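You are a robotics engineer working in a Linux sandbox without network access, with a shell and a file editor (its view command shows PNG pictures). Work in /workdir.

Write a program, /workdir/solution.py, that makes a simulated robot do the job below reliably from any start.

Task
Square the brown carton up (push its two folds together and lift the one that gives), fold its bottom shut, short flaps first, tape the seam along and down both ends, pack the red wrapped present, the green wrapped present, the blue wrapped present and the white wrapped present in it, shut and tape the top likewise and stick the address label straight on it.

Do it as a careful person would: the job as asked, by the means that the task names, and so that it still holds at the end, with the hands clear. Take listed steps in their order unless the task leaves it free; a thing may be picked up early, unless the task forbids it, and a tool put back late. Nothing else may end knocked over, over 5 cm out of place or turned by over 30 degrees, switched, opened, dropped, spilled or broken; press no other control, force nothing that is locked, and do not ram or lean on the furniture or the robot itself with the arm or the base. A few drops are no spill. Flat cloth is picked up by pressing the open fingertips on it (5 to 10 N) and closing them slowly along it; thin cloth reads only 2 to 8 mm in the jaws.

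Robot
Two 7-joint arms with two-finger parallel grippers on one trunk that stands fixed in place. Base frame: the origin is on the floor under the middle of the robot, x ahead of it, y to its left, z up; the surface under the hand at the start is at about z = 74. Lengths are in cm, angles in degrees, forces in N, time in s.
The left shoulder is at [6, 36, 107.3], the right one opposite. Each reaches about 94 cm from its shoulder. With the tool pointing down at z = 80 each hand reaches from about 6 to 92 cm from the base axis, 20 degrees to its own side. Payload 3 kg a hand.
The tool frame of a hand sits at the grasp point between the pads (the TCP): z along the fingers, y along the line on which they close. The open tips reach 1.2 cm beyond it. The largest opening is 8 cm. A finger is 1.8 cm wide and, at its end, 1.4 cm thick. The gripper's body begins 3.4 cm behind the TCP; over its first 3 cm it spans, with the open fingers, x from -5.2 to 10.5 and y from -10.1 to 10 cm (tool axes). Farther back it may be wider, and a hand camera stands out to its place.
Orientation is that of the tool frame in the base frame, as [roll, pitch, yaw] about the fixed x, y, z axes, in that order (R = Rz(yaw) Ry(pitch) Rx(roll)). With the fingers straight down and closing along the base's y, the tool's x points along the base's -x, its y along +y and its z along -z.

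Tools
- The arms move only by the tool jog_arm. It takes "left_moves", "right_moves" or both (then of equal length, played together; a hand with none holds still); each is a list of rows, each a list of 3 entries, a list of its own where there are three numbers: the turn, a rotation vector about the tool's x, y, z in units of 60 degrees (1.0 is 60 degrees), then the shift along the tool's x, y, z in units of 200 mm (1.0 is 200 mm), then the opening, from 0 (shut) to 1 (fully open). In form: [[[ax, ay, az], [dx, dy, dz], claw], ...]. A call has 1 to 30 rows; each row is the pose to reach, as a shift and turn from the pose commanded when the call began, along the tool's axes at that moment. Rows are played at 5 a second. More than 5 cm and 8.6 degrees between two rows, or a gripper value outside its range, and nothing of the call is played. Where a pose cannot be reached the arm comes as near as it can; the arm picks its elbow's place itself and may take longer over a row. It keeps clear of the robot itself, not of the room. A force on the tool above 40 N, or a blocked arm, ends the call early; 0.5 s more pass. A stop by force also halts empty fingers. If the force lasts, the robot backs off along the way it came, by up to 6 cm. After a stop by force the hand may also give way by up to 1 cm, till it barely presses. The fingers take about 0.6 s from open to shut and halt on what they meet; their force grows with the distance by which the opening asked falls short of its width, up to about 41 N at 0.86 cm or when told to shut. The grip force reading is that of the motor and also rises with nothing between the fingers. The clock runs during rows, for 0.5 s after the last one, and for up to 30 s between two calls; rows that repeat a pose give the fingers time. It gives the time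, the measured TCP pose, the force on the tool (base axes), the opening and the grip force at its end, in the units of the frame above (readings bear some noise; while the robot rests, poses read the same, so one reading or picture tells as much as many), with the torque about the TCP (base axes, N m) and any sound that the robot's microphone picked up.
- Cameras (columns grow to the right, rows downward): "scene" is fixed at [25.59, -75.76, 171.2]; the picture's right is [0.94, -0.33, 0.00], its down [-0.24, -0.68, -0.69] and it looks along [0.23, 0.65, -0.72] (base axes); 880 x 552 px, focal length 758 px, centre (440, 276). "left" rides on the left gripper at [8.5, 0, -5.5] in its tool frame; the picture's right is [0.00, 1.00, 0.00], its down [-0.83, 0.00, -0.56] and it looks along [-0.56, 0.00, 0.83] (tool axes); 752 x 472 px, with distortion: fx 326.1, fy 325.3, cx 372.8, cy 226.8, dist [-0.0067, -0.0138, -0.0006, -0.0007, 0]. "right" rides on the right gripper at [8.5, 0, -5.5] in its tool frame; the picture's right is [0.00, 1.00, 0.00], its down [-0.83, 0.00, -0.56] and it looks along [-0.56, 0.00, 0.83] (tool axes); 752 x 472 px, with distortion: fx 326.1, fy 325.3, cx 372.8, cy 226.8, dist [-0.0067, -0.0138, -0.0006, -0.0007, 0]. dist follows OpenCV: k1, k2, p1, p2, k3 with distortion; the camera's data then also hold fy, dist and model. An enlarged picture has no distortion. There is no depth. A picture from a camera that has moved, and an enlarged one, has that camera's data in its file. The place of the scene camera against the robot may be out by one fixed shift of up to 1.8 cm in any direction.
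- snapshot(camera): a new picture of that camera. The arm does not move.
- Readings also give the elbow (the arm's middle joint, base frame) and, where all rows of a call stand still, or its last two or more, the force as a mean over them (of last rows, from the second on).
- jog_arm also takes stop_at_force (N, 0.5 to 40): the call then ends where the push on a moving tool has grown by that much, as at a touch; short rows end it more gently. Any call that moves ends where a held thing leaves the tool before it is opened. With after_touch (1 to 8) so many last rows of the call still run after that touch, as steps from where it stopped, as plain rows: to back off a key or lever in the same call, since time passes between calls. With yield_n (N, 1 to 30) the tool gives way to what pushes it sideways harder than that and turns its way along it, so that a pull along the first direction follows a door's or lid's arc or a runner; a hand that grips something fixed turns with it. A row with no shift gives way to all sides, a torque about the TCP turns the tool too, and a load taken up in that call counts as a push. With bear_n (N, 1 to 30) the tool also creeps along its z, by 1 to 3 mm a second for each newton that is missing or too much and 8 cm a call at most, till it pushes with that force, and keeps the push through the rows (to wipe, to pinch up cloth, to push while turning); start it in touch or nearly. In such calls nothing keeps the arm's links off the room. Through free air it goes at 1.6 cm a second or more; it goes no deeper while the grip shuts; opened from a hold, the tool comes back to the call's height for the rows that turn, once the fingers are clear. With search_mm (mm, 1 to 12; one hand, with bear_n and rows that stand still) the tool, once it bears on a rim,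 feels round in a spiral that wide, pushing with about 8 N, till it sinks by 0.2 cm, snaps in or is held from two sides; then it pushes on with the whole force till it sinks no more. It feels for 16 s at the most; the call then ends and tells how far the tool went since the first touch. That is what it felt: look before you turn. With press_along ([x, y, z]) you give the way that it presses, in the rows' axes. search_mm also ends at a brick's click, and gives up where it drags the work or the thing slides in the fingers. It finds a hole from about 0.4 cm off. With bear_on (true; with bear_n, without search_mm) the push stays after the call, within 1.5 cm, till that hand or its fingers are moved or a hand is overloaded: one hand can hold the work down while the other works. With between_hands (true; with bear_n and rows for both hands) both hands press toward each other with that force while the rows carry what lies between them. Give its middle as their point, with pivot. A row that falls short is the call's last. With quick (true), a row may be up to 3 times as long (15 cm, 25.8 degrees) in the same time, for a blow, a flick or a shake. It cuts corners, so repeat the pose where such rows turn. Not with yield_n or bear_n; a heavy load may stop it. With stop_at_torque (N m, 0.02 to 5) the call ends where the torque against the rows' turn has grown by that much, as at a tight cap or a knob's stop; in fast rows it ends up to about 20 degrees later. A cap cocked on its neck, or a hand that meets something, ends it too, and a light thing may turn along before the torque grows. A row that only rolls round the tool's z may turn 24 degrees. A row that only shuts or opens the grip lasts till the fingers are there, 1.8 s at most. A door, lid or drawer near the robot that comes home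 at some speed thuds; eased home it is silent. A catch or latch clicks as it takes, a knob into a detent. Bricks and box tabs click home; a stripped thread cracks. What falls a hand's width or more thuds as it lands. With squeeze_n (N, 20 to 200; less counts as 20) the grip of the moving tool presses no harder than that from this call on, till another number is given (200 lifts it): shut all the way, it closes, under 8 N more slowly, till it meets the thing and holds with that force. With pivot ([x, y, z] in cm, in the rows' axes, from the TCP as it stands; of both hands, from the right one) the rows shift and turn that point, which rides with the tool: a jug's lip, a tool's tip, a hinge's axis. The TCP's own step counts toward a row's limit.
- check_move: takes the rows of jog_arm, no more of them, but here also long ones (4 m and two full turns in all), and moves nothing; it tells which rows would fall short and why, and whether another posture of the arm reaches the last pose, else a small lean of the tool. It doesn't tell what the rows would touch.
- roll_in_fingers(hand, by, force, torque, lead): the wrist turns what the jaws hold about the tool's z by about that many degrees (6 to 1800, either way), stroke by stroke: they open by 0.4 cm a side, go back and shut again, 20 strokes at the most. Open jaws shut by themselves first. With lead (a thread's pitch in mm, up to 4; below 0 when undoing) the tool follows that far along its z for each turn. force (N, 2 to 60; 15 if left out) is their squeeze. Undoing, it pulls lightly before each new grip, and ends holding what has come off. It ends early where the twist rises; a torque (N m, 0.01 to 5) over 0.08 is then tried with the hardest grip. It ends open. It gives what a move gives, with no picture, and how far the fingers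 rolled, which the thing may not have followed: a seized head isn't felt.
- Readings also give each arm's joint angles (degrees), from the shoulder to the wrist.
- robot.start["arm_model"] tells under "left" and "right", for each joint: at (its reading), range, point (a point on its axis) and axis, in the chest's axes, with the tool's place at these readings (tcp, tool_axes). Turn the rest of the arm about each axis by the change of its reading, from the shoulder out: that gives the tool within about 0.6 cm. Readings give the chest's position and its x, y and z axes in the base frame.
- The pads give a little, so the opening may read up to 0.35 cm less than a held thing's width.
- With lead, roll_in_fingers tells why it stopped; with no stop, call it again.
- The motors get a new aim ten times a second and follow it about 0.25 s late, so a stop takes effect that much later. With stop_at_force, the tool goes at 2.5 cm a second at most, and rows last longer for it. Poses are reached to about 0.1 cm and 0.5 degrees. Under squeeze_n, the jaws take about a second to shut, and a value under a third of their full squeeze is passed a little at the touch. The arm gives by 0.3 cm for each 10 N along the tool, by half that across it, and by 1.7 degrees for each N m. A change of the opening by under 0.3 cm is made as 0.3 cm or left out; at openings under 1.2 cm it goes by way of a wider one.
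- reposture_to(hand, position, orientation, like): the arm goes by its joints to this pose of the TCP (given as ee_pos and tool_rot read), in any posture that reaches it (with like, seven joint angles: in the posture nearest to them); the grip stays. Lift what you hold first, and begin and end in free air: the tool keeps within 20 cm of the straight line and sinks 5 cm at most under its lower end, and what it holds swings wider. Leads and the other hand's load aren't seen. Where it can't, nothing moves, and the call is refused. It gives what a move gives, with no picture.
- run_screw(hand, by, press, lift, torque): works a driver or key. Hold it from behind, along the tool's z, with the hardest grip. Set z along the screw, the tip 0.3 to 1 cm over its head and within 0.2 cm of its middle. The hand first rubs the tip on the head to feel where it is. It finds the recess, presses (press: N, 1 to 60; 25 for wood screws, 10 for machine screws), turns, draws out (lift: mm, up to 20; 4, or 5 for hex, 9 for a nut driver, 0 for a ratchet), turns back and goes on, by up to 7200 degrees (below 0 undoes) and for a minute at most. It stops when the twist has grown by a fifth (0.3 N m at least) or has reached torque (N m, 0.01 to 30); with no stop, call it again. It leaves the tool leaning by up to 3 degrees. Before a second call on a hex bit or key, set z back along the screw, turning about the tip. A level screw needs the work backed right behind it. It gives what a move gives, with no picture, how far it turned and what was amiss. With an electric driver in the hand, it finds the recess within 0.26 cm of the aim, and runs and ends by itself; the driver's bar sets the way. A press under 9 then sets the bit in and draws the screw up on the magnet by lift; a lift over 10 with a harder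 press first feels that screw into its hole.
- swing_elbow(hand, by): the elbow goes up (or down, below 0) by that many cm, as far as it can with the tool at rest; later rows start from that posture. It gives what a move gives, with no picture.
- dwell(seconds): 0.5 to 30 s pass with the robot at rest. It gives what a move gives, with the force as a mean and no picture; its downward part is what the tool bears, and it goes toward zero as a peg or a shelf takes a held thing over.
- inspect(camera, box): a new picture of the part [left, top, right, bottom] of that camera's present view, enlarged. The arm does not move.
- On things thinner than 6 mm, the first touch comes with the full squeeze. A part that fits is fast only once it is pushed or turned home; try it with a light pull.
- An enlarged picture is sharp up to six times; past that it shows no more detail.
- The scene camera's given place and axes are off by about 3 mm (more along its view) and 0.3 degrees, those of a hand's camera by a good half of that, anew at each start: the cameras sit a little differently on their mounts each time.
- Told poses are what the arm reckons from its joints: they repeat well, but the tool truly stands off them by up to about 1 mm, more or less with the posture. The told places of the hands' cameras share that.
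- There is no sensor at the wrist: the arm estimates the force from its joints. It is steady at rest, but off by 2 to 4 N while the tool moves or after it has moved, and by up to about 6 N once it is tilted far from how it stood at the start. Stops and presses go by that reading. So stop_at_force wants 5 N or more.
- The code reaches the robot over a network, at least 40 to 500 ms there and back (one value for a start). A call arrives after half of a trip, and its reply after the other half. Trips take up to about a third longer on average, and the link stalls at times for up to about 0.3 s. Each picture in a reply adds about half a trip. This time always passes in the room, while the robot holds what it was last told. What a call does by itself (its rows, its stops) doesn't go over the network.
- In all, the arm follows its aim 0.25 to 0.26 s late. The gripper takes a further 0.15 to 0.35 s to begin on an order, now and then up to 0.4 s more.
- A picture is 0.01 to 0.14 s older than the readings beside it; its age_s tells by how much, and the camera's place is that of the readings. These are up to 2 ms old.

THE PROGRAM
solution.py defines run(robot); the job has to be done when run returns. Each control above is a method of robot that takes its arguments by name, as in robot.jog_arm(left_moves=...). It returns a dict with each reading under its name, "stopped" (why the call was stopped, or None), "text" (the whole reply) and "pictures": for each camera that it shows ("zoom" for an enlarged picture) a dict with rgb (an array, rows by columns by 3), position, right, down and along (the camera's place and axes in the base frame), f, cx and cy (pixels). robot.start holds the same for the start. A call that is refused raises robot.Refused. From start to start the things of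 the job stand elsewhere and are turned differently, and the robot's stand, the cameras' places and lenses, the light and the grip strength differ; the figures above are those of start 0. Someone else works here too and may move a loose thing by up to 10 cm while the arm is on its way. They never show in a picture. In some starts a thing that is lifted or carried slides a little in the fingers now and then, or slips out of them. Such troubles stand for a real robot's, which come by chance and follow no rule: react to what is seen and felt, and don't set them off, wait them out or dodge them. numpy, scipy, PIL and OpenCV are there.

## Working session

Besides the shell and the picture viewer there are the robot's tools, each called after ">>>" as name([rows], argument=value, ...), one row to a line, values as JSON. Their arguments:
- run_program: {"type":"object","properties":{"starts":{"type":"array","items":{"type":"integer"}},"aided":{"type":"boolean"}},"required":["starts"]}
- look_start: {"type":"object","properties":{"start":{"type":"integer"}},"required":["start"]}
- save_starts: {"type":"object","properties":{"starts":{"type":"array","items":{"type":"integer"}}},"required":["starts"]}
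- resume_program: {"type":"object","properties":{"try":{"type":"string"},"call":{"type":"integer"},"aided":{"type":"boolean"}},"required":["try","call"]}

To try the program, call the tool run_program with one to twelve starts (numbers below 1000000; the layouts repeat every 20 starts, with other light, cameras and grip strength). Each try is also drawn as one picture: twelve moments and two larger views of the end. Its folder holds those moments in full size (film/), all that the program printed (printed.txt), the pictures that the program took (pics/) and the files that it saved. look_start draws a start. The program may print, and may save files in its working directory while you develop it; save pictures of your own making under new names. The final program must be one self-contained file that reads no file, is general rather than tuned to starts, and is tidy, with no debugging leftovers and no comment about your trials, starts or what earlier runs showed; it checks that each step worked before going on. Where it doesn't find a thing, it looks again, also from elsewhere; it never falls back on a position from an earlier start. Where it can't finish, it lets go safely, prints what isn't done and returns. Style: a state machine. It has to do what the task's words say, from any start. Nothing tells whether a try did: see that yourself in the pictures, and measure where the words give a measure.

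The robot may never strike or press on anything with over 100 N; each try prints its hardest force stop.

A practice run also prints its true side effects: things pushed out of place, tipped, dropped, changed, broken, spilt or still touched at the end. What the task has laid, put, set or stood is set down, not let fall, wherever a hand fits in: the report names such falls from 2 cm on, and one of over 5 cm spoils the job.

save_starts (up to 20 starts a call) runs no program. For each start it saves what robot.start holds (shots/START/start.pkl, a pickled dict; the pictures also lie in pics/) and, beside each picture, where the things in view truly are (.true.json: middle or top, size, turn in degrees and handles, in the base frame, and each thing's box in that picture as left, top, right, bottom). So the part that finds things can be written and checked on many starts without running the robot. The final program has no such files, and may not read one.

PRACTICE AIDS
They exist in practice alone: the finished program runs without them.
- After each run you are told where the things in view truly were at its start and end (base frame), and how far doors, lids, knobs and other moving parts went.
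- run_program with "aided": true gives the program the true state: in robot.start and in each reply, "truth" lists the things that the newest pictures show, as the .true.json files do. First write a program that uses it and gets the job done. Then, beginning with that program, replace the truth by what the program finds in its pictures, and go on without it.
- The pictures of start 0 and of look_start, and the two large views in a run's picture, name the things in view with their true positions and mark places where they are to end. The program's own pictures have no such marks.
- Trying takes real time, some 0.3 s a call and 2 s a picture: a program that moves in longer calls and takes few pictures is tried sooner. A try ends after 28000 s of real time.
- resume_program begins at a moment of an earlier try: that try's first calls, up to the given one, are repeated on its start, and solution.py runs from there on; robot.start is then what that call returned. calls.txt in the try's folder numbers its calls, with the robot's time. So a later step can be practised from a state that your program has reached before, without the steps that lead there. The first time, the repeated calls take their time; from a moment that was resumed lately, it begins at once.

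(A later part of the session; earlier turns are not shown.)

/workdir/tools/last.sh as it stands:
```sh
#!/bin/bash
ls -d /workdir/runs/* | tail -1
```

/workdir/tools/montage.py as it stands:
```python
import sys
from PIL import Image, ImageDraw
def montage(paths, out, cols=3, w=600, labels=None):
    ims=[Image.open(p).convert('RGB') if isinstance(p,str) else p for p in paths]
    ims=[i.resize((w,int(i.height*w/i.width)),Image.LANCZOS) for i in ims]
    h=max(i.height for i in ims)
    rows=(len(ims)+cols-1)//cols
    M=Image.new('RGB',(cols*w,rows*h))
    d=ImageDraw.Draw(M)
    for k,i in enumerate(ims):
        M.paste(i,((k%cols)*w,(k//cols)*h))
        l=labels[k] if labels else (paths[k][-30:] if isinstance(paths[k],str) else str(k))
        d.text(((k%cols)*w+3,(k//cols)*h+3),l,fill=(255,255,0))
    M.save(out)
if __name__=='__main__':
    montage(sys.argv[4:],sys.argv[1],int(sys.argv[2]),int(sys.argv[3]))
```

```bash
cd /workdir; for d in runs/06[012]_*; do n=$(grep -n "arms.move(left=edge(1, left, 90))" $d/main_used.py | cut -d: -f1); grep -h "fold_long_flaps:$((n-1)) \|fold_long_flaps:$n " $d/log.txt | grep -v "^==" | sed 's/fold_long_flaps:[0-9]*//; s/ o[0-9.]* g[0-9]*//' | cut -c1-105 | paste - - | sed "s/^/${d: -3} /; s/ \+/ /g"; done | cut -c1-190
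```

```text
107 #74 t153 | l[49.0,-6.7,100.6] F[-2,1,15] q[20,8,25,126,10,28,-33]	#75 t158 | l[51.5,-12.9,93.3] F[0,3,13] q[-11,50,64,127,21,-24,-69]
107 #271 t553 | l[50.0,-5.9,93.1] F[-3,3,16] q[11,18,32,127,4,21,-38]	#272 t559 | l[52.1,-12.9,85.8] F[-1,4,12] q[-8,59,53,123,-6,-22,-55]
108 #77 t161 | l[47.0,-9.8,100.5] F[-2,0,14] q[18,10,30,124,5,28,-27]	#78 t167 | l[49.4,-16.0,93.3] F[0,0,15] q[-1,45,53,126,2,-24,-45]
108 #275 t575 | l[43.2,-11.7,93.1] F[-2,2,14] q[26,16,26,129,-3,17,-15]	#276 t582 | l[46.0,-18.5,85.9] F[-2,1,11] q[73,35,-19,110,143,25,-142]
109 #65 t141 | l[49.4,-8.4,100.4] F[-1,2,12] q[20,10,25,123,8,29,-32]	#66 t147 | l[51.7,-14.6,93.3] F[2,2,10] q[-8,50,61,124,16,-22,-64]
109 #283 t590 | l[49.0,-8.5,93.0] F[-4,4,13] q[17,19,29,125,4,21,-35]	#284 t595 | l[51.1,-15.7,85.9] F[2,1,12] q[-2,58,51,120,-6,-22,-51]
110 #64 t148 | l[48.8,-6.3,100.5] F[-2,-2,17] q[1,9,43,127,5,28,-30]	#65 t153 | l[51.3,-12.4,93.2] F[1,-1,12] q[-7,44,53,129,-6,-24,-39]
111 #65 t134 | l[48.6,-5.1,100.5] F[-2,-1,14] q[-6,8,49,129,7,28,-33]	#66 t139 | l[50.9,-11.5,93.2] F[1,-2,10] q[-11,45,57,130,-3,-23,-45]
111 #264 t526 | l[45.0,-5.8,93.0] F[-3,0,16] q[4,14,41,135,-4,15,-21]	#265 t533 | l[47.9,-12.9,85.8] F[2,-1,7] q[58,29,-9,117,139,27,-149]
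112 #77 t156 | l[48.0,0.6,100.6] F[-2,-2,16] q[20,-1,20,136,21,29,-47]	#78 t161 | l[50.5,-5.6,93.3] F[0,-2,10] q[12,18,32,125,122,18,-148]
112 #276 t551 | l[43.4,0.3,93.0] F[-4,1,14] q[16,3,29,146,22,13,-39]	#277 t558 | l[46.8,-6.8,85.9] F[1,-1,7] q[66,24,-20,128,144,32,-151]
113 #64 t135 | l[47.1,5.8,100.6] F[-2,0,14] q[19,-8,17,143,27,30,-55]	#65 t141 | l[49.5,-0.4,93.2] F[0,0,6] q[20,10,18,134,120,27,-144]
113 #260 t527 | l[46.8,4.4,93.1] F[-3,2,13] q[32,3,6,143,33,19,-62]	#261 t533 | l[49.3,-2.6,85.8] F[0,1,7] q[23,23,16,128,128,29,-157]
114 #73 t157 | l[49.3,-4.7,100.6] F[-1,2,20] q[9,6,34,128,12,28,-37]	#74 t163 | l[51.7,-10.8,93.2] F[4,0,14] q[-14,49,63,130,11,-23,-61]
114 #269 t568 | l[49.2,-4.2,93.0] F[0,0,13] q[11,15,31,130,9,19,-40]	#270 t574 | l[51.4,-11.1,85.8] F[2,0,12] q[-11,59,56,127,-1,-24,-60]
115 #65 t145 | l[50.1,-1.0,100.5] F[-2,0,15] q[17,3,21,131,20,30,-50]	#66 t151 | l[52.1,-7.3,93.2] F[0,-1,11] q[-4,28,50,119,114,11,-149]
116 #74 t153 | l[49.2,-7.1,100.6] F[-2,1,19] q[12,9,32,125,8,28,-31]	#75 t158 | l[51.7,-13.2,93.2] F[2,2,12] q[-8,47,57,127,5,-23,-51]
116 #280 t568 | l[48.4,-7.0,93.0] F[-3,3,14] q[7,19,37,128,-3,19,-28]	#281 t573 | l[50.7,-14.1,85.8] F[0,1,11] q[0,54,45,123,-15,-27,-38]
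117 #65 t138 | l[46.2,-4.6,100.5] F[-1,1,14] q[18,2,26,133,16,28,-38]	#66 t143 | l[48.6,-11.1,93.2] F[0,1,12] q[-18,59,76,131,37,-30,-91]
117 #270 t545 | l[42.1,-9.0,92.9] F[0,3,14] q[16,14,34,135,-9,14,-8]	#271 t553 | l[45.6,-16.2,85.9] F[1,0,12] q[83,35,-30,115,147,28,-140]
118 #64 t146 | l[48.1,1.3,100.4] F[-4,-1,15] q[7,-2,31,136,23,31,-52]	#65 t151 | l[50.1,-5.2,93.2] F[2,0,15] q[-12,27,57,124,117,11,-154]
119 #65 t134 | l[45.4,-11.9,100.5] F[-2,-1,11] q[26,10,24,124,6,27,-24]	#66 t140 | l[47.8,-18.0,93.3] F[-1,0,6] q[6,42,49,125,3,-26,-40]
119 #275 t534 | l[41.7,-12.9,93.0] F[-5,1,12] q[18,18,34,129,-16,17,-2]	#276 t542 | l[45.0,-20.1,85.9] F[0,1,11] q[87,39,-32,109,146,26,-134]
120 #93 t193 | l[48.3,-0.7,100.4] F[-1,-1,11] q[21,1,20,134,20,28,-45]	#94 t199 | l[50.8,-7.0,93.2] F[1,1,9] q[6,22,40,121,123,14,-151]
120 #311 t620 | l[47.6,-0.4,93.0] F[-3,1,14] q[-8,12,48,138,6,17,-39]	#312 t626 | l[50.1,-7.3,85.9] F[0,1,11] q[-14,55,53,134,-10,-28,-51]
121 #75 t163 | l[45.8,-6.8,100.4] F[-2,1,16] q[7,5,39,131,10,27,-32]	#76 t168 | l[48.2,-13.1,93.2] F[1,1,12] q[-7,44,58,132,5,-26,-49]
121 #309 t669 | l[42.0,-9.2,93.0] F[1,4,14] q[10,15,39,134,-14,15,-4]	#310 t676 | l[45.3,-15.8,85.8] F[2,-1,13] q[84,34,-30,116,148,28,-141]
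122 #65 t135 | l[57.8,6.8,100.5] F[-4,1,14] q[2,9,25,121,20,43,-78]	#66 t140 | l[57.8,-0.2,93.3] F[1,2,10] q[-12,28,43,120,70,33,-125]
123 #67 t144 | l[57.6,8.2,100.4] F[-3,1,14] q[14,8,11,122,25,44,-83]	#68 t149 | l[57.6,1.5,93.2] F[0,-2,8] q[3,22,23,121,76,42,-129]
123 #297 t595 | l[56.7,7.1,93.0] F[-1,1,4] q[-3,16,30,126,19,32,-80]	#298 t600 | l[56.5,-0.7,86.0] F[0,0,3] q[-24,48,58,121,54,17,-126]
124 #90 t187 | l[49.0,-8.5,100.5] F[-4,-2,12] q[20,10,25,124,8,29,-31]	#91 t192 | l[51.5,-14.8,93.2] F[-2,-1,8] q[-6,48,59,125,11,-22,-57]
124 #299 t610 | l[50.1,-6.0,92.9] F[-5,0,13] q[1,21,41,127,-5,21,-32]	#300 t616 | l[52.1,-13.6,85.8] F[-3,2,9] q[-6,58,50,121,-17,-21,-44]
126 #73 t165 | l[48.4,-7.7,100.7] F[-1,-1,18] q[9,9,37,126,6,27,-28]	#74 t170 | l[50.8,-13.7,93.3] F[1,0,13] q[-4,43,53,128,0,-24,-42]
126 #274 t598 | l[45.3,-7.0,93.0] F[-2,1,14] q[14,14,33,133,0,16,-23]	#275 t604 | l[48.3,-14.3,85.9] F[0,1,10] q[1,55,50,126,2,-33,-51]
127 #65 t134 | l[49.0,-7.6,100.7] F[-3,0,20] q[13,9,32,126,9,27,-32]	#66 t139 | l[52.0,-12.6,95.3] F[2,2,1] q[0,34,51,127,16,-18,-52] stopped in row 22 (left hand): the for
127 #89 t184 | l[49.3,-6.7,100.4] F[-2,1,11] q[31,8,13,126,16,28,-39]	#90 t189 | l[51.5,-12.5,93.2] F[-1,1,11] q[-16,62,77,122,46,-27,-103]
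127 #336 t659 | l[49.4,-5.3,92.9] F[-4,3,15] q[14,16,28,129,9,20,-42]	#337 t665 | l[51.6,-13.3,85.9] F[0,1,8] q[-9,60,56,123,0,-22,-61]
128 #74 t165 | l[46.6,-10.1,100.6] F[-1,0,17] q[22,9,26,125,8,27,-28]	#75 t170 | l[48.9,-16.1,93.3] F[0,-3,8] q[-2,46,57,126,11,-25,-54]
130 #65 t143 | l[49.4,-7.2,100.7] F[-2,-1,19] q[4,10,40,126,5,26,-29]	#66 t148 | l[52.2,-12.5,95.2] F[0,0,1] q[1,34,47,127,4,-16,-41] stopped in row 22 (left hand): the forc
131 #67 t156 | l[48.5,-5.2,100.5] F[0,-4,15] q[-93,-7,136,128,27,31,-46]	#68 t161 | l[50.9,-11.2,93.3] F[2,-4,11] q[-94,-27,137,120,124,34,-125]
131 #300 t657 | l[45.8,-7.0,93.0] F[0,-1,15] q[6,16,40,132,-7,16,-19]	#301 t663 | l[48.6,-14.1,85.8] F[1,-5,11] q[7,50,40,126,-12,-33,-33]
132 #65 t141 | l[48.3,0.8,100.5] F[1,0,14] q[20,-1,19,136,21,29,-46]	#66 t146 | l[50.8,-5.5,93.2] F[2,-3,13] q[10,19,34,124,122,18,-148]
133 #74 t155 | l[46.5,7.4,100.5] F[-1,-1,14] q[26,-10,8,145,25,30,-55]	#75 t160 | l[49.1,1.1,93.3] F[0,-1,11] q[30,8,7,137,120,29,-144]
133 #366 t741 | l[46.8,4.8,93.1] F[-5,1,16] q[17,3,21,144,32,19,-62]	#367 t747 | l[49.3,-2.5,85.9] F[-1,0,13] q[6,26,32,127,127,24,-162]
134 #73 t163 | l[48.8,-4.8,100.5] F[-1,0,14] q[18,5,25,129,14,28,-38]	#74 t168 | l[51.2,-11.0,93.3] F[2,0,11] q[-17,56,72,128,33,-25,-86]
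136 #74 t162 | l[49.1,-6.5,100.5] F[0,0,12] q[13,8,31,126,9,28,-33]	#75 t167 | l[51.5,-12.9,93.3] F[0,0,10] q[-10,48,60,128,10,-22,-58]
137 #64 t160 | l[44.5,-4.2,100.4] F[-1,0,15] q[20,0,26,136,18,27,-38]	#65 t166 | l[46.9,-10.6,93.3] F[1,0,13] q[-19,60,77,134,35,-33,-89]
137 #279 t661 | l[40.9,-8.6,93.0] F[-1,2,14] q[16,12,34,137,-9,14,-5]	#280 t669 | l[44.4,-15.1,85.8] F[0,0,11] q[97,38,-43,119,150,30,-133]
```

```bash
cd /workdir; cut -c1-200 runs/062_start130/brief.txt | tail -28; ls runs/062_start130/film; grep -A12 "^#66" runs/062_start130/log.txt | cut -c1-330 | head -3; grep -B1 -A3 "TROUBLE #66" runs/062_start127/brief.txt | cut -c1-200;  grep -B3 "#61 gap" runs/062_start127/brief.txt | cut -c1-200; cat tools/v.sh
```

```text
 #38 carton [54.6,-14.5,89.9] z91 sh19 L[0,2] S[3,0] m0.84 | err [0.1,-0.2,0.0] -0.1 th74 [0,0,0,0]
>fold_short_flaps #38 t83 
 #47 carton [54.9,-14.5,91.7] z91 sh6 L[0,1] S[62,62] m0.82 | err [-0.1,-0.3,0.0] -0.3 th87 [0,0,61,62]
>fold_long_flaps #47 t105 
 #55 carton [55.0,-13.2,22.3] z91 sh7 L[4,2] S[63,64] m0.81 | err [0.0,-0.0,0.0] 1.3 th87 [0,0,60,62]
#61 gap 2.1 box-f2
#66 ['fold_long_flaps:1405'] stopped in row 22 (left hand): the force on the tool passed its limit at 56 N (the readings are from after the stop); the commande
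TROUBLE #66 fold_long_flaps stopped in row 22 (left hand): the force on the tool passed its limit at 56 N (the readings are from after the stop)
#67 gap 2.1 
>look_again #71 t158 
 #75 carton [54.9,-11.1,22.0] z91 sh6 L[4,50] S[68,66] m0.71 | err [0.1,0.1,0.0] 1.0 th87 [1,51,85,89]
>fold_long_flaps #75 t166 
#79 ['turn_carton:1359', 'fold_long_flaps:1387'] stopped in row 16 (right hand): the held thing left the tool; the commanded pose is now the measured one
TROUBLE #79 fold_long_flaps stopped in row 16 (right hand): the held thing left the tool
>look_again #81 t181 
 #84 carton [55.4,-14.3,21.3] z91 sh5 L[6,46] S[69,66] m0.65 | err [0.1,0.3,0.0] 0.3 th87 [1,50,85,89]
>fold_long_flaps #84 t184 
#85 gap 0.0 
#85 ['fold_long_flaps:1392'] left hand out of reach, approached as far as the arm can:row 9 (row 9: the arm would meet the other arm; short by 1.4 cm and 0.0 degrees)
TROUBLE #85 fold_long_flaps left hand out of reach, approached as far as the arm can
>look_again #85 t188 
#86 gap 0.6 
 #88 carton [55.4,-14.3,21.7] z91 sh6 L[4,48] S[76,67] m0.67 | err [0.1,0.3,0.0] 0.7 th87 [1,50,85,89]
>fold_long_flaps #88 t190 
#89 gap 0.0 
#89 ['fold_long_flaps:1392'] left hand out of reach, approached as far as the arm can:row 9 (row 9: the arm would meet the other arm; short by 1.7 cm and 0.0 degrees)
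TROUBLE #89 fold_long_flaps left hand out of reach, approached as far as the arm can
END #89 t195 real426 elbow35/54 margin(16, 'lJ6#66') done1
00_0s.png
01_16s.png
02_33s.png
03_44s.png
04_64s.png
05_78s.png
06_98s.png
07_111s.png
08_131s.png
09_150s.png
10_178s.png
11_195s.png
#66 t148  fold_long_flaps:1405 | l[52.2,-12.5,95.2] F[0,0,1] o0.7 g0 q[1,34,47,127,4,-16,-41] stopped in row 22 (left hand): the force on the tool passed its limit at 56 N (the readings are from after the stop); the commande
== #66 ['fold_long_flaps:1405'] stopped in row 22 (left hand): the force on the tool passed its limit at 56 N (the readings are from after the stop); the commande
== TROUBLE #66 fold_long_flaps stopped in row 22 (left hand): the force on the tool passed its limit at 56 N (the readings are from after the stop)
#66 ['fold_long_flaps:1405'] stopped in row 22 (left hand): the force on the tool passed its limit at 50 N (the readings are from after the stop); the commande
TROUBLE #66 fold_long_flaps stopped in row 22 (left hand): the force on the tool passed its limit at 50 N (the readings are from after the stop)
#67 gap 2.1 
>look_again #71 t149 
 #75 carton [55.8,-10.9,18.9] z91 sh6 L[6,50] S[52,67] m0.66 | err [-0.2,0.2,0.0] -0.1 th88 [3,51,85,89]
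 #47 carton [54.2,-12.4,89.0] z91 sh8 L[0,-2] S[51,66] m0.83 | err [-0.1,-0.0,0.0] -0.0 th87 [0,-4,51,63]
>fold_long_flaps #47 t99 
 #55 carton [54.4,-13.6,21.6] z91 sh7 L[4,-2] S[51,66] m0.78 | err [-0.3,-0.0,0.0] 0.6 th87 [0,-4,51,63]
#61 gap 2.1 box-f2
#!/bin/bash
# montage of the newest run's pictures: v.sh cols width [sed range]
cd /workdir; d=${RUN:-$(tools/last.sh)}
python3 tools/montage.py view/m.png ${1:-3} ${2:-500} $(ls $d/pics/*.png | grep -v /000_ | sed -n "${3:-1,\$p}")
```

View /workdir/runs/062_start130/film/09_150s.png

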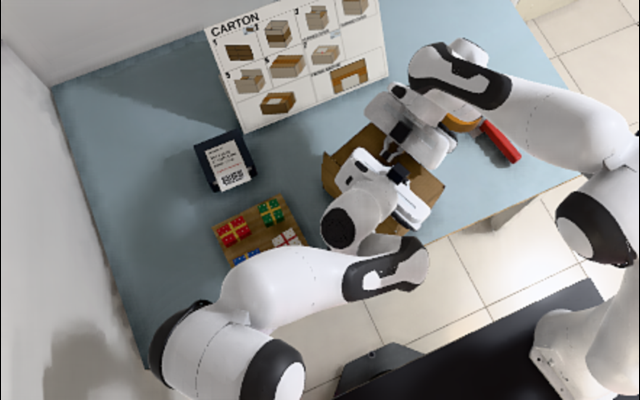

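```bash
cd /workdir; for s in 128 134 136; do echo "== $s"; awk '/left the tool/{f=1} f' runs/062_start$s/brief.txt | grep -v "carton \[" | cut -c1-210 | head -26; done; grep -A9 "fallen" runs/062_start134/log.txt | grep "^#" | cut -c1-250 | head -8; grep -A4 "fallen" runs/062_start136/log.txt | grep "^#" | cut -c1-250 | head -8
```

```text
== 128
#181 ['tape:1540'] stopped in row 3 (right hand): the held thing left the tool; the commanded pose is now the measured one
TROUBLE #181 tape stopped in row 3 (right hand): the held thing left the tool
>look_again #185 t414 
>fetch_gun #185 t414 
 #194 fallen [50.1,-51.1,76.8] x[0.89,0.46,0.02] z[-0.0,-0.05,1.0] true ([50.3, -51.2, 76.9], 27.0, 0) [190, 192, 194] 2s
>look_again #194 t429 
>hold_flaps_shut #197 t436 
>take_gun #201 t446 
>tape #208 t462 
 #213 held NONE
TROUBLE #213 tape the tape gun is not held as it should be
>look_again #223 t498 
>hold_flaps_shut #226 t502 
>take_gun #230 t511 
>tape #237 t528 
 #242 held NONE
TROUBLE #242 tape the tape gun is not held as it should be
#245 ['let_go:1804'] stopped in row 18 (right hand): the held thing left the tool; the commanded pose is now the measured one heard:thud
>look_again #245 t547 
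>fetch_gun #245 t547 
#246 ['overview:1203', 'see_fallen_gun:1453'] heard:thud, thud
 #260 fallen NONE true ([59.8, -26.8, 102.5], -57.0, 89) [256, 258, 260] 0s
TROUBLE #260 fetch_gun the tape gun was not found
>look_again #260 t568 
END #260 t568 real1285 elbow38/54 margin(8, 'lJ6#75') done2
== 134
#151 ['tape:1541'] stopped in row 4 (right hand): the held thing left the tool; the commanded pose is now the measured one heard:thud
TROUBLE #151 tape stopped in row 4 (right hand): the held thing left the tool
>look_again #153 t345 
>fetch_gun #153 t345 
 #162 fallen [82.6,-25.7,78.7] x[-0.84,0.4,0.37] z[-0.45,-0.89,-0.04] true ([82.7, -25.9, 78.9], 154.0, 90) [158, 160, 162] 1s
#164 ['fetch_gun:1483'] stopped in row 22 (right hand): the force on the tool passed its limit at 99 N (the readings are from after the stop); the command
TROUBLE #164 fetch_gun stopped in row 22 (right hand): the force on the tool passed its limit at 99 N (the readings are from after the stop)
>look_again #166 t377 
>fetch_gun #166 t377 
 #175 fallen [82.6,-25.8,78.7] x[-0.83,0.41,0.38] z[-0.45,-0.89,-0.02] true ([82.7, -25.9, 78.9], 154.0, 90) [171, 173, 175] 1s
#177 ['fetch_gun:1483'] stopped in row 22 (right hand): the force on the tool passed its limit at 150 N (the readings are from after the stop); the comman
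TROUBLE #177 fetch_gun stopped in row 22 (right hand): the force on the tool passed its limit at 150 N (the readings are from after the stop)
>look_again #179 t410 
>fetch_gun #179 t410 
 #188 fallen [82.5,-25.7,78.8] x[-0.83,0.41,0.38] z[-0.45,-0.89,-0.02] true ([82.7, -25.9, 78.9], 154.0, 90) [184, 186, 188] 1s
#190 ['fetch_gun:1483'] stopped in row 22 (right hand): the force on the tool passed its limit at 138 N (the readings are from after the stop); the comman
TROUBLE #190 fetch_gun stopped in row 22 (right hand): the force on the tool passed its limit at 138 N (the readings are from after the stop)
>look_again #192 t443 
>fetch_gun #192 t443 
 #201 fallen [82.7,-25.8,78.5] x[-0.83,0.41,0.38] z[-0.45,-0.89,-0.02] true ([82.7, -25.9, 78.9], 154.0, 90) [197, 199, 201] 1s
#203 ['fetch_gun:1483'] stopped in row 22 (right hand): the force on the tool passed its limit at 142 N (the readings are from after the stop); the comman
TROUBLE #203 fetch_gun stopped in row 22 (right hand): the force on the tool passed its limit at 142 N (the readings are from after the stop)
>look_again #205 t476 
END #205 t476 real1016 elbow38/59 margin(0, 'rJ7#191') done2
== 136
#180 ['tape:1540'] stopped in row 1 (right hand): the held thing left the tool; the commanded pose is now the measured one
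TROUBLE #180 tape stopped in row 1 (right hand): the held thing left the tool
>look_again #184 t401 
>fetch_gun #184 t401 
 #193 fallen [56.8,-56.4,76.5] x[0.68,0.74,0.04] z[-0.02,-0.05,1.0] true ([56.7, -56.3, 76.9], 47.0, 0) [189, 191, 193] 1s
>look_again #193 t415 
>hold_flaps_shut #196 t421 
>take_gun #200 t430 
>tape #207 t445 
 #212 held NONE
TROUBLE #212 tape the tape gun is not held as it should be
>look_again #222 t481 
>hold_flaps_shut #225 t484 
>take_gun #229 t493 
>tape #236 t508 
#239 ['tape:1542'] stopped in row 14 (right hand): the held thing left the tool; the commanded pose is now the measured one heard:thud
TROUBLE #239 tape stopped in row 14 (right hand): the held thing left the tool
>look_again #242 t523 
>fetch_gun #242 t523 
 #251 fallen [87.3,-26.3,77.2] x[0.65,-0.75,0.09] z[0.07,-0.06,-1.0] true ([87.3, -26.3, 76.7], -50.0, 176) [247, 249, 251] 2s
#253 ['fetch_gun:1483'] stopped in row 20 (right hand): the arm was blocked (forearm on something outside); the commanded pose is now the measured one
TROUBLE #253 fetch_gun stopped in row 20 (right hand): the arm was blocked (forearm on something outside)
>look_again #255 t555 
END #255 t555 real1241 elbow39/54 margin(11, 'lJ6#75') done2
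#154 t349  overview:1203 see_fallen_gun:1453 | l[54.4,16.0,117.3] F[1,-1,1] o7.75 g0 q[9,14,10,84,8,111,21] | r[50.8,-26.0,118.5] F[1,0,5] o7.99 g0 q[-10,-9,19,109,5,94,8]
#155 snapshot left overview:1205 see_fallen_gun:1453
#156 snapshot right overview:1205 see_fallen_gun:1453
#157 t353  see_fallen_gun:1461 fetch_gun:1472 | l[44.6,36.7,112.2] F[1,-1,0] o7.75 g0 q[5,-31,-6,142,-3,69,-64] | r[74.1,-40.5,112.0] F[-1,0,4] o7.99 g0 q[-16,24,16,78,-6,78,-70]
#158 snapshot right see_fallen_gun:1463 fetch_gun:1472
#159 t356  see_fallen_gun:1461 fetch_gun:1472 | l[44.6,36.6,112.2] F[1,-1,-1] o7.75 g0 q[5,-31,-6,141,-3,69,-64] | r[74.0,-29.3,112.0] F[2,0,3] o7.99 g0 q[-1,24,9,79,-4,77,8]
#160 snapshot right see_fallen_gun:1463 fetch_gun:1472
#161 t360  see_fallen_gun:1461 fetch_gun:1472 | l[44.6,36.6,112.2] F[1,-1,0] o7.75 g0 q[5,-31,-6,141,-3,69,-64] | r[72.5,-20.0,112.0] F[1,-1,4] o7.99 g0 q[12,24,2,79,-1,77,84]
#185 t404  overview:1203 see_fallen_gun:1453 | l[54.5,16.0,117.3] F[0,0,-1] o7.97 g0 q[12,14,7,84,9,112,20] | r[50.7,-26.0,118.4] F[0,-1,1] o8.0 g0 q[10,-9,1,110,3,94,11]
#186 snapshot left overview:1205 see_fallen_gun:1453
#187 snapshot right overview:1205 see_fallen_gun:1453
#188 t409  see_fallen_gun:1461 fetch_gun:1472 | l[44.5,36.8,112.3] F[1,0,-2] o7.97 g0 q[8,-31,-8,141,-4,70,-63] | r[54.1,-66.6,111.8] F[0,0,3] o8.0 g0 q[-5,2,-28,109,1,69,-103]
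#189 snapshot right see_fallen_gun:1463 fetch_gun:1472
#190 t412  see_fallen_gun:1461 fetch_gun:1472 | l[44.5,36.8,112.2] F[1,-1,-2] o7.97 g0 q[8,-31,-8,141,-4,70,-62] | r[45.6,-54.4,111.9] F[0,0,2] o8.0 g0 q[-8,-22,-15,134,-6,68,-20]
#191 snapshot right see_fallen_gun:1463 fetch_gun:1472
#192 t415  see_fallen_gun:1461 fetch_gun:1472 | l[44.5,36.8,112.2] F[1,-1,-2] o7.97 g0 q[8,-31,-8,141,-4,70,-62] | r[54.2,-42.2,111.9] F[-1,0,1] o8.0 g0 q[-10,-12,3,125,1,68,62]
```

View /workdir/runs/062_start134/film.png

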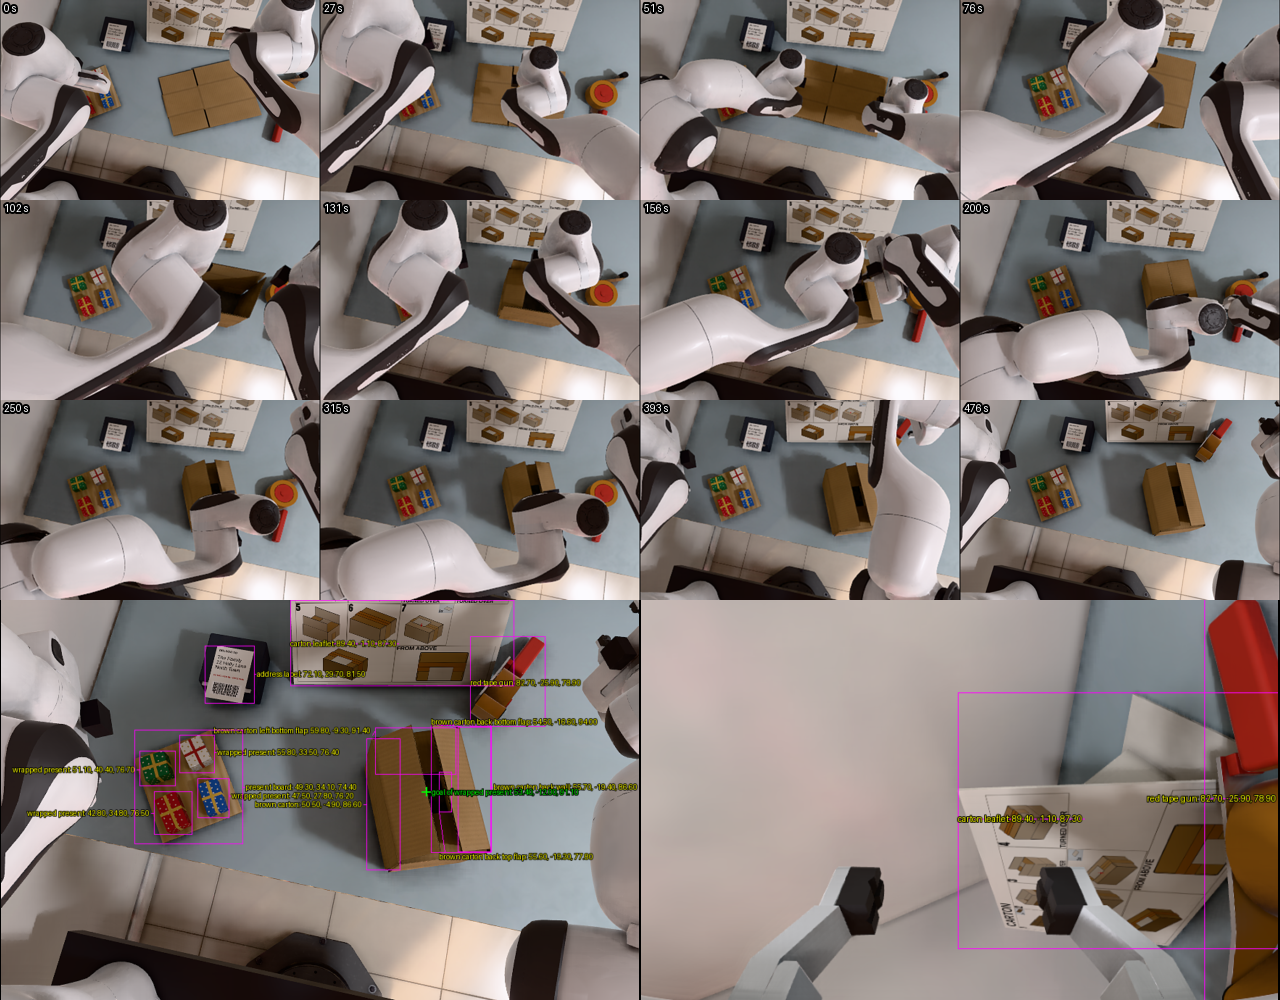

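```bash
cd /workdir
grep -n "check_taped\|>tape\|TROUBLE" runs/062_start131/brief.txt | head; awk '/^#32[0-9] /,/^#346 /' runs/062_start131/log.txt | grep -v "^==" | sed 's/ q\[[^]]*\]//g; s/r\[[^]]*\] F\[[^]]*\]//' | cut -c1-190 | head -34; tail -22 runs/062_start129/brief.txt | cut -c1-170
```

```text
20:>tape #85 t200 
22:TROUBLE #90 tape the tape gun is not held as it should be
28:>tape #115 t269 
31:>check_taped #153 t360 
66:>tape #318 t708 
70:>check_taped #352 t792 
72:TROUBLE #356 check_taped the tape does not cover the seam
78:>tape #370 t826 
80:TROUBLE #375 tape the tape gun is not held as it should be
86:>tape #399 t889 
#320 t713  tape:1541 roller[0.03,-22.6,-3.52]FK[-1,-1,0]M[-0.36,0.23,-0.3] |  o2.2 g26
#321 t717  tape:1542 roller[0.02,-10.7,-3.5]FK[1,-3,1]M[-0.51,0.25,-0.13] |  o2.2 g27
#322 t718  tape:1543 roller[0.04,-12.09,-3.57]FK[0,-1,0]M[-0.3,0.25,-0.19] |  o2.2 g27
#323 snapshot right see_gun_in_hand:1512 tape:1544
#324 t724  tape:1545 roller[13.15,0.89,-5.39]FK[0,-1,0]M[-0.27,0.13,-0.22] |  o2.2 g27 armgap 2.2 j7-fore
#325 t728  roll_on_wall:1522 tape:1548 roller[10.2,0.9,0.35]FK[5,-1,0]M[-0.23,-0.7,-0.19] |  o2.44 g27 heard:rip, snap, rip, rip
#326 t729  roll_on_wall:1524 tape:1548 roller[12.42,0.79,-0.26]FK[1,0,1]M[-0.2,0.01,-0.19] |  o2.2 g27
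#327 t731  tape:1549 roller[12.62,0.77,1.02]FK[0,-2,0]M[-0.34,0.3,-0.22] |  o2.2 g27
#328 snapshot right see_gun_in_hand:1512 tape:1550
#329 t733  tape:1552 roller[9.95,0.45,3.17]FK[0,-1,1]M[-0.33,0.21,-0.16] |  o2.2 g27
#330 t735  roll_on_lid:1532 tape:1553 roller[9.94,0.48,2.12]FK[-1,-1,1]M[-0.37,0.25,-0.16] |  o2.2 g27
#331 t736  roll_on_lid:1532 tape:1553 roller[9.93,0.47,1.86]FK[-1,-1,1]M[-0.37,0.31,-0.17] |  o2.2 g27
#332 t737  roll_on_lid:1532 tape:1553 roller[7.96,0.45,1.69]FK[0,-1,0]M[-0.28,0.25,-0.2] |  o2.2 g28
#333 t739  roll_on_lid:1532 tape:1553 roller[3.89,0.5,1.53]FK[2,-2,8]M[-0.52,0.26,-0.05] |  o2.2 g27 heard:snap, rip
#334 t742  tape:1555 | l[43.1,-10.8,88.9] F[2,-1,0] o4.87 g0
#335 t745  tape:1556 | l[51.4,-0.7,96.0] F[0,-3,0] o4.87 g0
#336 t748  roll_on_lid:1532 tape:1557 roller[1.07,0.41,1.49]FK[0,-2,8]M[-0.44,0.18,-0.33] |  o2.2 g27 heard:rip
#337 t750  roll_on_lid:1532 tape:1557 roller[-1.97,0.46,1.48]FK[1,-1,12]M[-0.4,0.03,-0.16] |  o2.2 g27 heard:rip
#338 t753  roll_on_lid:1532 tape:1557 roller[-6.04,0.54,1.47]FK[1,-1,6]M[-0.08,0.02,-0.08] |  o2.2 g26 heard:rip, rip
#339 t755  roll_on_lid:1532 tape:1557 roller[-8.91,0.48,1.42]FK[0,-2,8]M[-0.43,-0.17,-0.2] |  o2.2 g27 heard:rip
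#340 t757  tape:1558 | l[54.4,-8.2,87.0] F[2,-2,0] o4.87 g0
#341 t759  tape:1559 | l[54.3,-8.1,86.0] F[0,0,13] o4.87 g0
#342 t766  tape:1560 roller[-13.52,0.49,-1.61]FK[0,-2,0]M[-0.29,0.35,-0.28] |  o2.2 g27 heard:rip
#343 t770  roll_on_wall:1522 tape:1561 roller[-11.28,0.69,-2.89]FK[-9,0,0]M[-0.35,1.04,-0.15] |  o2.52 g27 heard:rip, rip, snap, rip
#344 t772  roll_on_wall:1524 tape:1561 roller[-12.6,0.51,-5.58]FK[-1,0,-2]M[-0.15,0.38,-0.29] |  o2.52 g27
#345 t774  tape:1564 roller[-12.36,0.53,-5.45]FK[-2,-1,0]M[-0.27,0.4,-0.39] |  o2.49 g27
#346 t776  tape:1567 roller[-15.1,-5.5,-4.63]FK[0,-2,0]M[-0.37,0.47,-0.16] |  o2.2 g27
>stand_up #35 t93 
#36 ['views_across:1208', 'stand_up:1321'] heard:thud, thud
 #38 find_lying_carton  NONE [46.2,-3.7,0.2]-95.0 th70
 #41 find_flat_carton  NONE true[46.2,-3.7,0.2]-95.0 tilt0
 #44 find_flat_carton  NONE true[46.2,-3.7,0.2]-95.0 tilt0
 #47 find_flat_carton  NONE true[46.2,-3.7,0.2]-95.0 tilt0
TROUBLE #47 stand_up the flat carton was not found
>look_again #47 t107 
>stand_up #47 t107 
 #50 find_lying_carton  NONE [46.2,-3.7,0.2]-95.0 th70
 #53 find_flat_carton  NONE true[46.2,-3.7,0.2]-95.0 tilt0
 #56 find_flat_carton  NONE true[46.2,-3.7,0.2]-95.0 tilt0
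 #59 find_flat_carton  NONE true[46.2,-3.7,0.2]-95.0 tilt0
TROUBLE #59 stand_up the flat carton was not found
>look_again #59 t121 
>stand_up #59 t121 
 #62 find_lying_carton  NONE [46.2,-3.7,0.2]-95.0 th70
 #65 find_flat_carton  NONE true[46.2,-3.7,0.2]-95.0 tilt0
 #68 find_flat_carton  NONE true[46.2,-3.7,0.2]-95.0 tilt0
 #71 find_flat_carton  NONE true[46.2,-3.7,0.2]-95.0 tilt0
TROUBLE #71 stand_up the flat carton was not found
END #71 t136 real314 elbow34/53 margin(18, 'lJ4#31') done0
```

```bash
cd /workdir; cat src/p4*.py; ls runs/062_start129/pics | grep png | tail -22 | head -4;  ls runs/062_start131/pics | grep png | awk -F_ '$1>335 && $1<360'
```

```text
# ---------------------------------------------------------------- the carton
# Its frame lies in the middle of the upper short creases, x along the long walls. Flap angles count inward
# from upright. Side +1 is the long flap at +y, end +1 the short flap at +x.

HALF_LENGTH, HALF_WIDTH, SKIN, FLAP = 11.2, 7.7, 0.2, 7.5
LONG_CREASE, LID, FLUTES_PER_CM = 0.35, 0.6, 1.3
ON_FLAPS, ON_BOTTOM = TABLE + 17.3, TABLE + 9.95


class Carton:
    """The standing carton: its frame, its shear and the angles of its upper flaps."""

    def __init__(self, frame, shear=0, long=(0, 0), short=(0, 0)):
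        self.frame, self.shear = frame, shear
        self.long, self.short = dict(zip((1, -1), long)), dict(zip((1, -1), short))

    @classmethod
    def of(cls, params, z):
        return cls(level(*params[:3], z), params[3], params[4:6], params[6:8])

    def params(self):
        return vec(*self.frame.p[:2], self.frame.yaw, self.shear, *self.long.values(), *self.short.values())

    def flap(self, index, angle):
        """(frame, solid) of an upper flap at this angle: the long ones at +y and -y, the short ones at +x and -x."""
        sign, across = (1, -1)[index % 2], heading(90 - self.shear)
        crease, axis, half_width = ((sign * HALF_WIDTH * across + LONG_CREASE * Z, -sign * X, 11) if index < 2
                                    else (sign * HALF_LENGTH * X, sign * across, 7.3))
        frame = Pose(crease, rot(axis, -angle) @ np.column_stack([axis, np.cross(Z, axis), Z]))
        return self.frame @ frame, box((-half_width, half_width), (-SKIN, SKIN), (0, FLAP))

    def parts(self):
        """(frame, solid) of the body and the flaps."""
        body = box((-HALF_LENGTH - SKIN, HALF_LENGTH + SKIN), (-HALF_WIDTH - SKIN, HALF_WIDTH + SKIN),
                   (TABLE - self.frame.p[2], LONG_CREASE)) @ np.array([X, heading(90 - self.shear), Z])
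        return [(self.frame, body)] + [self.flap(*flap) for flap in enumerate(self.params()[4:])]

    def solids(self):
        return [frame @ solid for frame, solid in self.parts()]

    def between_short_flaps(self, y):
        """The x of the middle of the gap between the short flaps."""
        return FLAP * (sin(self.short[-1]) - sin(self.short[1])) / 2 + y * sin(np.clip(self.shear, -3, 3))

    def placed(self, frame):
        return Carton(frame, self.shear, self.long.values(), self.short.values())


def flutes(view, frame, solid):
    """How strongly the flutes of the card, which show only in a cut edge, show along this flap's free edge."""
    if unit(frame.inv() @ view.position - FLAP * Z)[2] < 0.1:
        return 0
    x = np.linspace(-1, 1, 4)[:, None] * (solid[-1, 0] - 2.8) + np.linspace(-2.3, 2.3, 47)
    light = sample(view.light, view.project(frame @ (x[..., None] * X + FLAP * Z)))
    light = (light - light.mean(1, keepdims=True)) * np.hanning(47)
    finer, at, coarser = (abs(np.mean(light * np.exp(2j * np.pi * x * (FLUTES_PER_CM + detuning)), 1))
                          for detuning in (0.45, 0, -0.45))
    return np.median(4 * at - 2 * (finer + coarser))


def flap_angle(views, carton, index):
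    """A flap hardly shows in the silhouette, so its free edge is sought; where none shows, the belief stands."""
    belief, angles = carton.params()[4 + index], np.arange(-80 if index < 2 else -12, 80, 1.5)
    if index >= 2 and min(carton.long.values()) > 26:
        return belief
    scores = [sum(flutes(view, *carton.flap(index, angle)) for view in views) for angle in angles]
    return angles[np.argmax(scores)] if max(scores) > (0.05 if belief > 75 else 0.02) else belief


def fit_carton(views, guess):
    """The carton near this guess that fills the most cardboard in the pictures: (area, carton, match)."""
    def carton(params):
        return Carton.of(params, guess.frame.p[2])

    def fitted(params, spread):
        return fit(views, cardboard, lambda p: carton(p).solids(), params, spread)
    params, _ = fitted(guess.params(), (3, 3, 8, 0, 0, 0, 0, 0))
    for _ in range(3):
        outlined, match = fitted(params, (0.5, 0.5, 2, 4, 6, 6, 6, 6))
        params = np.r_[outlined[:4], [flap_angle(views, carton(outlined), index) for index in range(4)]]
        if abs(params - outlined).max() < 8:
            break
    area = sum((cardboard(view) * view.seen)[view.cover(carton(params).solids())].sum() for view in views)
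    return area, carton(params), match


def taped_share(views, frame):
    """How much of the seam shows the tape, which is warmer in colour than the card on either side of it."""
    points = frame @ box(np.arange(-10, 10.1, 1), (-5, -0.7, 0.7, 5), (LID,)).reshape(-1, 4, 3)
    taped = []
    for view in views:
        warm = sample(view.warm, view.project(points))
        taped.append(warm[:, 1:3].min(1) - warm[:, ::3].mean(1) > 0.25)
    return np.mean(np.any(taped, 0))


def best_carton(views, guesses):
    _, carton, match = max((fit_carton(views, guess) for guess in guesses), key=lambda result: result[0])
    return carton if match > 0.6 else None


def lying_solid(x, y, yaw, corner):
    """The carton as a tube on its front wall, opened to this corner angle; x, y is that wall's middle."""
    lean = 2 * HALF_WIDTH * vec(cos(corner), 0, sin(corner))
    wall = box((-HALF_LENGTH - 0.1, HALF_LENGTH + 0.1), (-12.5, 12.5), (0,))
    return level(x, y, yaw) @ np.vstack([wall, wall + lean + 2 * SKIN * Z])


def find_lying_carton(views, flat):
    """(x, y, yaw, corner angle) of the opened tube that was this flat carton."""
    start = (*(flat @ vec(-7.5, 0, 0))[:2], flat.yaw, 65)
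    params, match = fit(views, cardboard, lambda p: [lying_solid(*p)], start, (3, 3, 8, 12))
    return params if match > 0.6 and params[3] > 35 else None
054_left.png
055_right.png
057_left.png
058_right.png
352_left.png
353_right.png
357_right.png
359_right.png
```

```bash
cd /workdir; sed -n 1,130p src/p1*.py | grep -v '^$'; sed -n 280,293p src/p3*.py; cat tools/sub.py tools/plan.py
```

```text
"""Square, tape, pack and label a carton with two arms. Units: cm, degrees, N."""
from collections import Counter, namedtuple
from contextlib import contextmanager
from copy import copy
import cv2
import numpy as np
from scipy.spatial.transform import Rotation
LEFT, RIGHT = HANDS = ('left', 'right')
X, Y, Z = np.eye(3)
TABLE = 74.0
# ---------------------------------------------------------------- geometry
def vec(*values):
    return np.array(values, float)
def unit(v):
    return np.asarray(v, float) / np.linalg.norm(v)
def sin(angle):
    return np.sin(np.radians(angle))
def cos(angle):
    return np.cos(np.radians(angle))
def wrap(angle, period=360):
    return (angle + period / 2) % period - period / 2
def heading(angle):
    return vec(cos(angle), sin(angle), 0)
def bearing(v):
    return np.degrees(np.arctan2(v[1], v[0]))
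def rot(axis, angle):
    x, y, z = unit(axis)
    cross = np.array([[0, -z, y], [z, 0, -x], [-y, x, 0]])
    return np.eye(3) + sin(angle) * cross + (1 - cos(angle)) * cross @ cross
def rotvec(R):
    return np.degrees(Rotation.from_matrix(R).as_rotvec())
def down(yaw=0):
    """Fingers straight down, the hand camera looking along the heading yaw."""
    return np.column_stack([-heading(yaw), heading(yaw + 90), -Z])
class Pose:
    """A rigid frame, for a hand also with an opening. `pose @ other` maps poses, points or lists of them."""
    def __init__(self, p, R=np.eye(3), opening=None):
        self.p, self.R, self.opening = np.array(p, float), R, opening
    def __matmul__(self, other):
        if isinstance(other, list):
            return [self @ item for item in other]
        if isinstance(other, Pose):
            return Pose(self.p + self.R @ other.p, self.R @ other.R, other.opening)
        return np.asarray(other, float) @ self.R.T + self.p
    @property
    def yaw(self):
        return bearing(self.R[:, 0])
    def inv(self):
        return Pose(-self.R.T @ self.p, self.R.T)
    def jaws(self, opening):
        return Pose(self.p, self.R, opening)
    def moved(self, shift):
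        return Pose(self.p + shift, self.R, self.opening)
    def up(self, rise):
        return self.moved(Z * rise)
    def at_height(self, z):
        return self.up(z - self.p[2])
    def toward(self, other, share):
        turn = Rotation.from_rotvec(np.radians(share * rotvec(self.R.T @ other.R)))
        opening = self.opening
        if opening is not None and other.opening is not None:
            opening += share * (other.opening - opening)
        return Pose(self.p + share * (other.p - self.p), self.R @ turn.as_matrix(), opening)
    def gap(self, other):
        return np.linalg.norm(self.p - other.p), np.linalg.norm(rotvec(self.R.T @ other.R))
def level(x, y, yaw, z=TABLE):
    return Pose([x, y, z], rot(Z, yaw))
def box(xs, ys, zs):
    return np.array([(x, y, z) for x in xs for y in ys for z in zs], float)
def drum(x, y, radius, zs):
    return np.array([(x + radius * cos(a), y + radius * sin(a), z) for z in zs for a in range(0, 360, 15)])
def climb(score, start, steps, rounds=4):
    """Pattern search for the highest score, halving the steps after each round."""
    best, steps = np.array(start, float), np.array(steps, float)
    top = score(best)
    for _ in range(rounds):
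        moves = [sign * step for step in np.diag(steps) if step.any() for sign in (1, -1)]
        for _ in range(25):
            before = top
            for move in moves:
                value = score(best + move)
                if value > top:
                    best, top = best + move, value
            if top == before:
                break
        steps /= 2
    return best, top
    return None


def hand_solids(opening):
    """Convex pieces of a gripper in its tool frame: fingers, body, box, camera, wrist."""
    half = opening / 2
    finger = np.vstack([box((-0.9, 0.9), (half, half + 1.4), (1.2,)), box((-1, 1), (half, half + 2.9), (-3.4,))])
    camera = np.array([(x, y, z) for x, z in ((7.5, -6.1), (9.3, -4.9), (10.9, -6.9), (9, -9)) for y in (-1.6, 1.6)])
    return [finger, finger * (1, -1, 1), box((-1.9, 1.9), (-10.1, 10.1), (-10.5, -3.4)),
            box((-5.4, -1.9), (-3, 3), (-8.3, -4.3)), camera, drum(0, 0, 4.4, (-29.5, -11))]


def hand_at(pose):
    return pose @ hand_solids(pose.opening or 0)
def sub(f,a,b):
    s=open(f).read(); assert s.count(a)==1,(f,a,s.count(a)); open(f,'w').write(s.replace(a,b))
def between(f,a,b,new):
    s=open(f).read(); i=s.index(a); j=s.index(b,i+1) if b else len(s); open(f,'w').write(s[:i]+new+s[j:])
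P={n:__import__('glob').glob('/workdir/src/p%d*.py'%n)[0] for n in range(1,9)}
import sys,time,pickle; sys.path.insert(0,'/workdir/dev')
import kin, lib, numpy as np
from main import *
W=pickle.load(open('/workdir/dev/scenes.pkl','rb'))
L=lambda P: lib.Pose(P.p,P.R)
def start(h,c):
    P=overlook(SIGN[h],c,112); return kin.ik(h,L(P),[0,10,20 if h==LEFT else 0,115,0,55,-50 if h==LEFT else -65],it=100)[0]
def chk(h,c,ps):
    q,w=kin.follow(h,[L(p) for p in ps],start(h,c),verbose=False); return '%s%.0f'%('!' if w[0]>.2 or w[1]>1 else '',w[2])
last={}
b0=Scene.best_place
def bp(self,poses,solids,yaws,wish):
    p=b0(self,poses,solids,yaws,wish); pts=level(*p,0)@cloud(solids + [solid for _, pose in poses for solid in hand_at(pose)]); c=self.clearances(pts)
    names=['feed','lab','board','gh','groll','gnose']+list(self.presents)+['wall','leaf']
    r=[np.linalg.norm(level(*p,0)@P@(-21*Z)-SHOULDER[h]) for h,P in poses]
    last['s']='%s c%.1f %s r%.0f-%.0f'%(str(p.round().astype(int).tolist()).replace(' ',''),c.min(),names[c.argmin()],min(r),max(r)); return p
Scene.best_place=bp
if __name__=='__main__':
  for n,(s,f) in sorted(W.items()):
    t=time.time(); p=s.place_for_squaring(f); o=['%d e%.0f'%(n,s.edge)]; p=p.p
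    tape=[gun_on_lid(*a)@GUN_GRIP for a in ((0,8,0,-22.7),(0,-3.5,0,-22.7),(0,-3.5,0,-10.7),(14.5,4,0),(12,-5,0),(12,1,0),(2,1,0),(-6,1,20),(-11.4,1,40),(-12,-1,66),(-11.5,-5,66),(-12,-5,36),(-15,-5,30))]
    for z in (ON_FLAPS,ON_BOTTOM):
        if z==ON_BOTTOM: s.presents={}
        F=s.place_for_taping(z,p); p=F.p; o+=['|',last['s'],chk(RIGHT,p,[Pose([p[0],-40,108],down(0))]+F@tape)]
        if z==ON_FLAPS: o+=[chk(h,p,F.at_height(0)@[squeeze_wall(SIGN[h],z,t,g) for z,t,g in ((100,0,4),(85,0,0),(92.5,0,0),(92.5,60,0),(92.5,120,0),(92.5,180,0),(80.7,180,0),(100,180,8))]) for h in HANDS]
    print(*o,flush=True)
```

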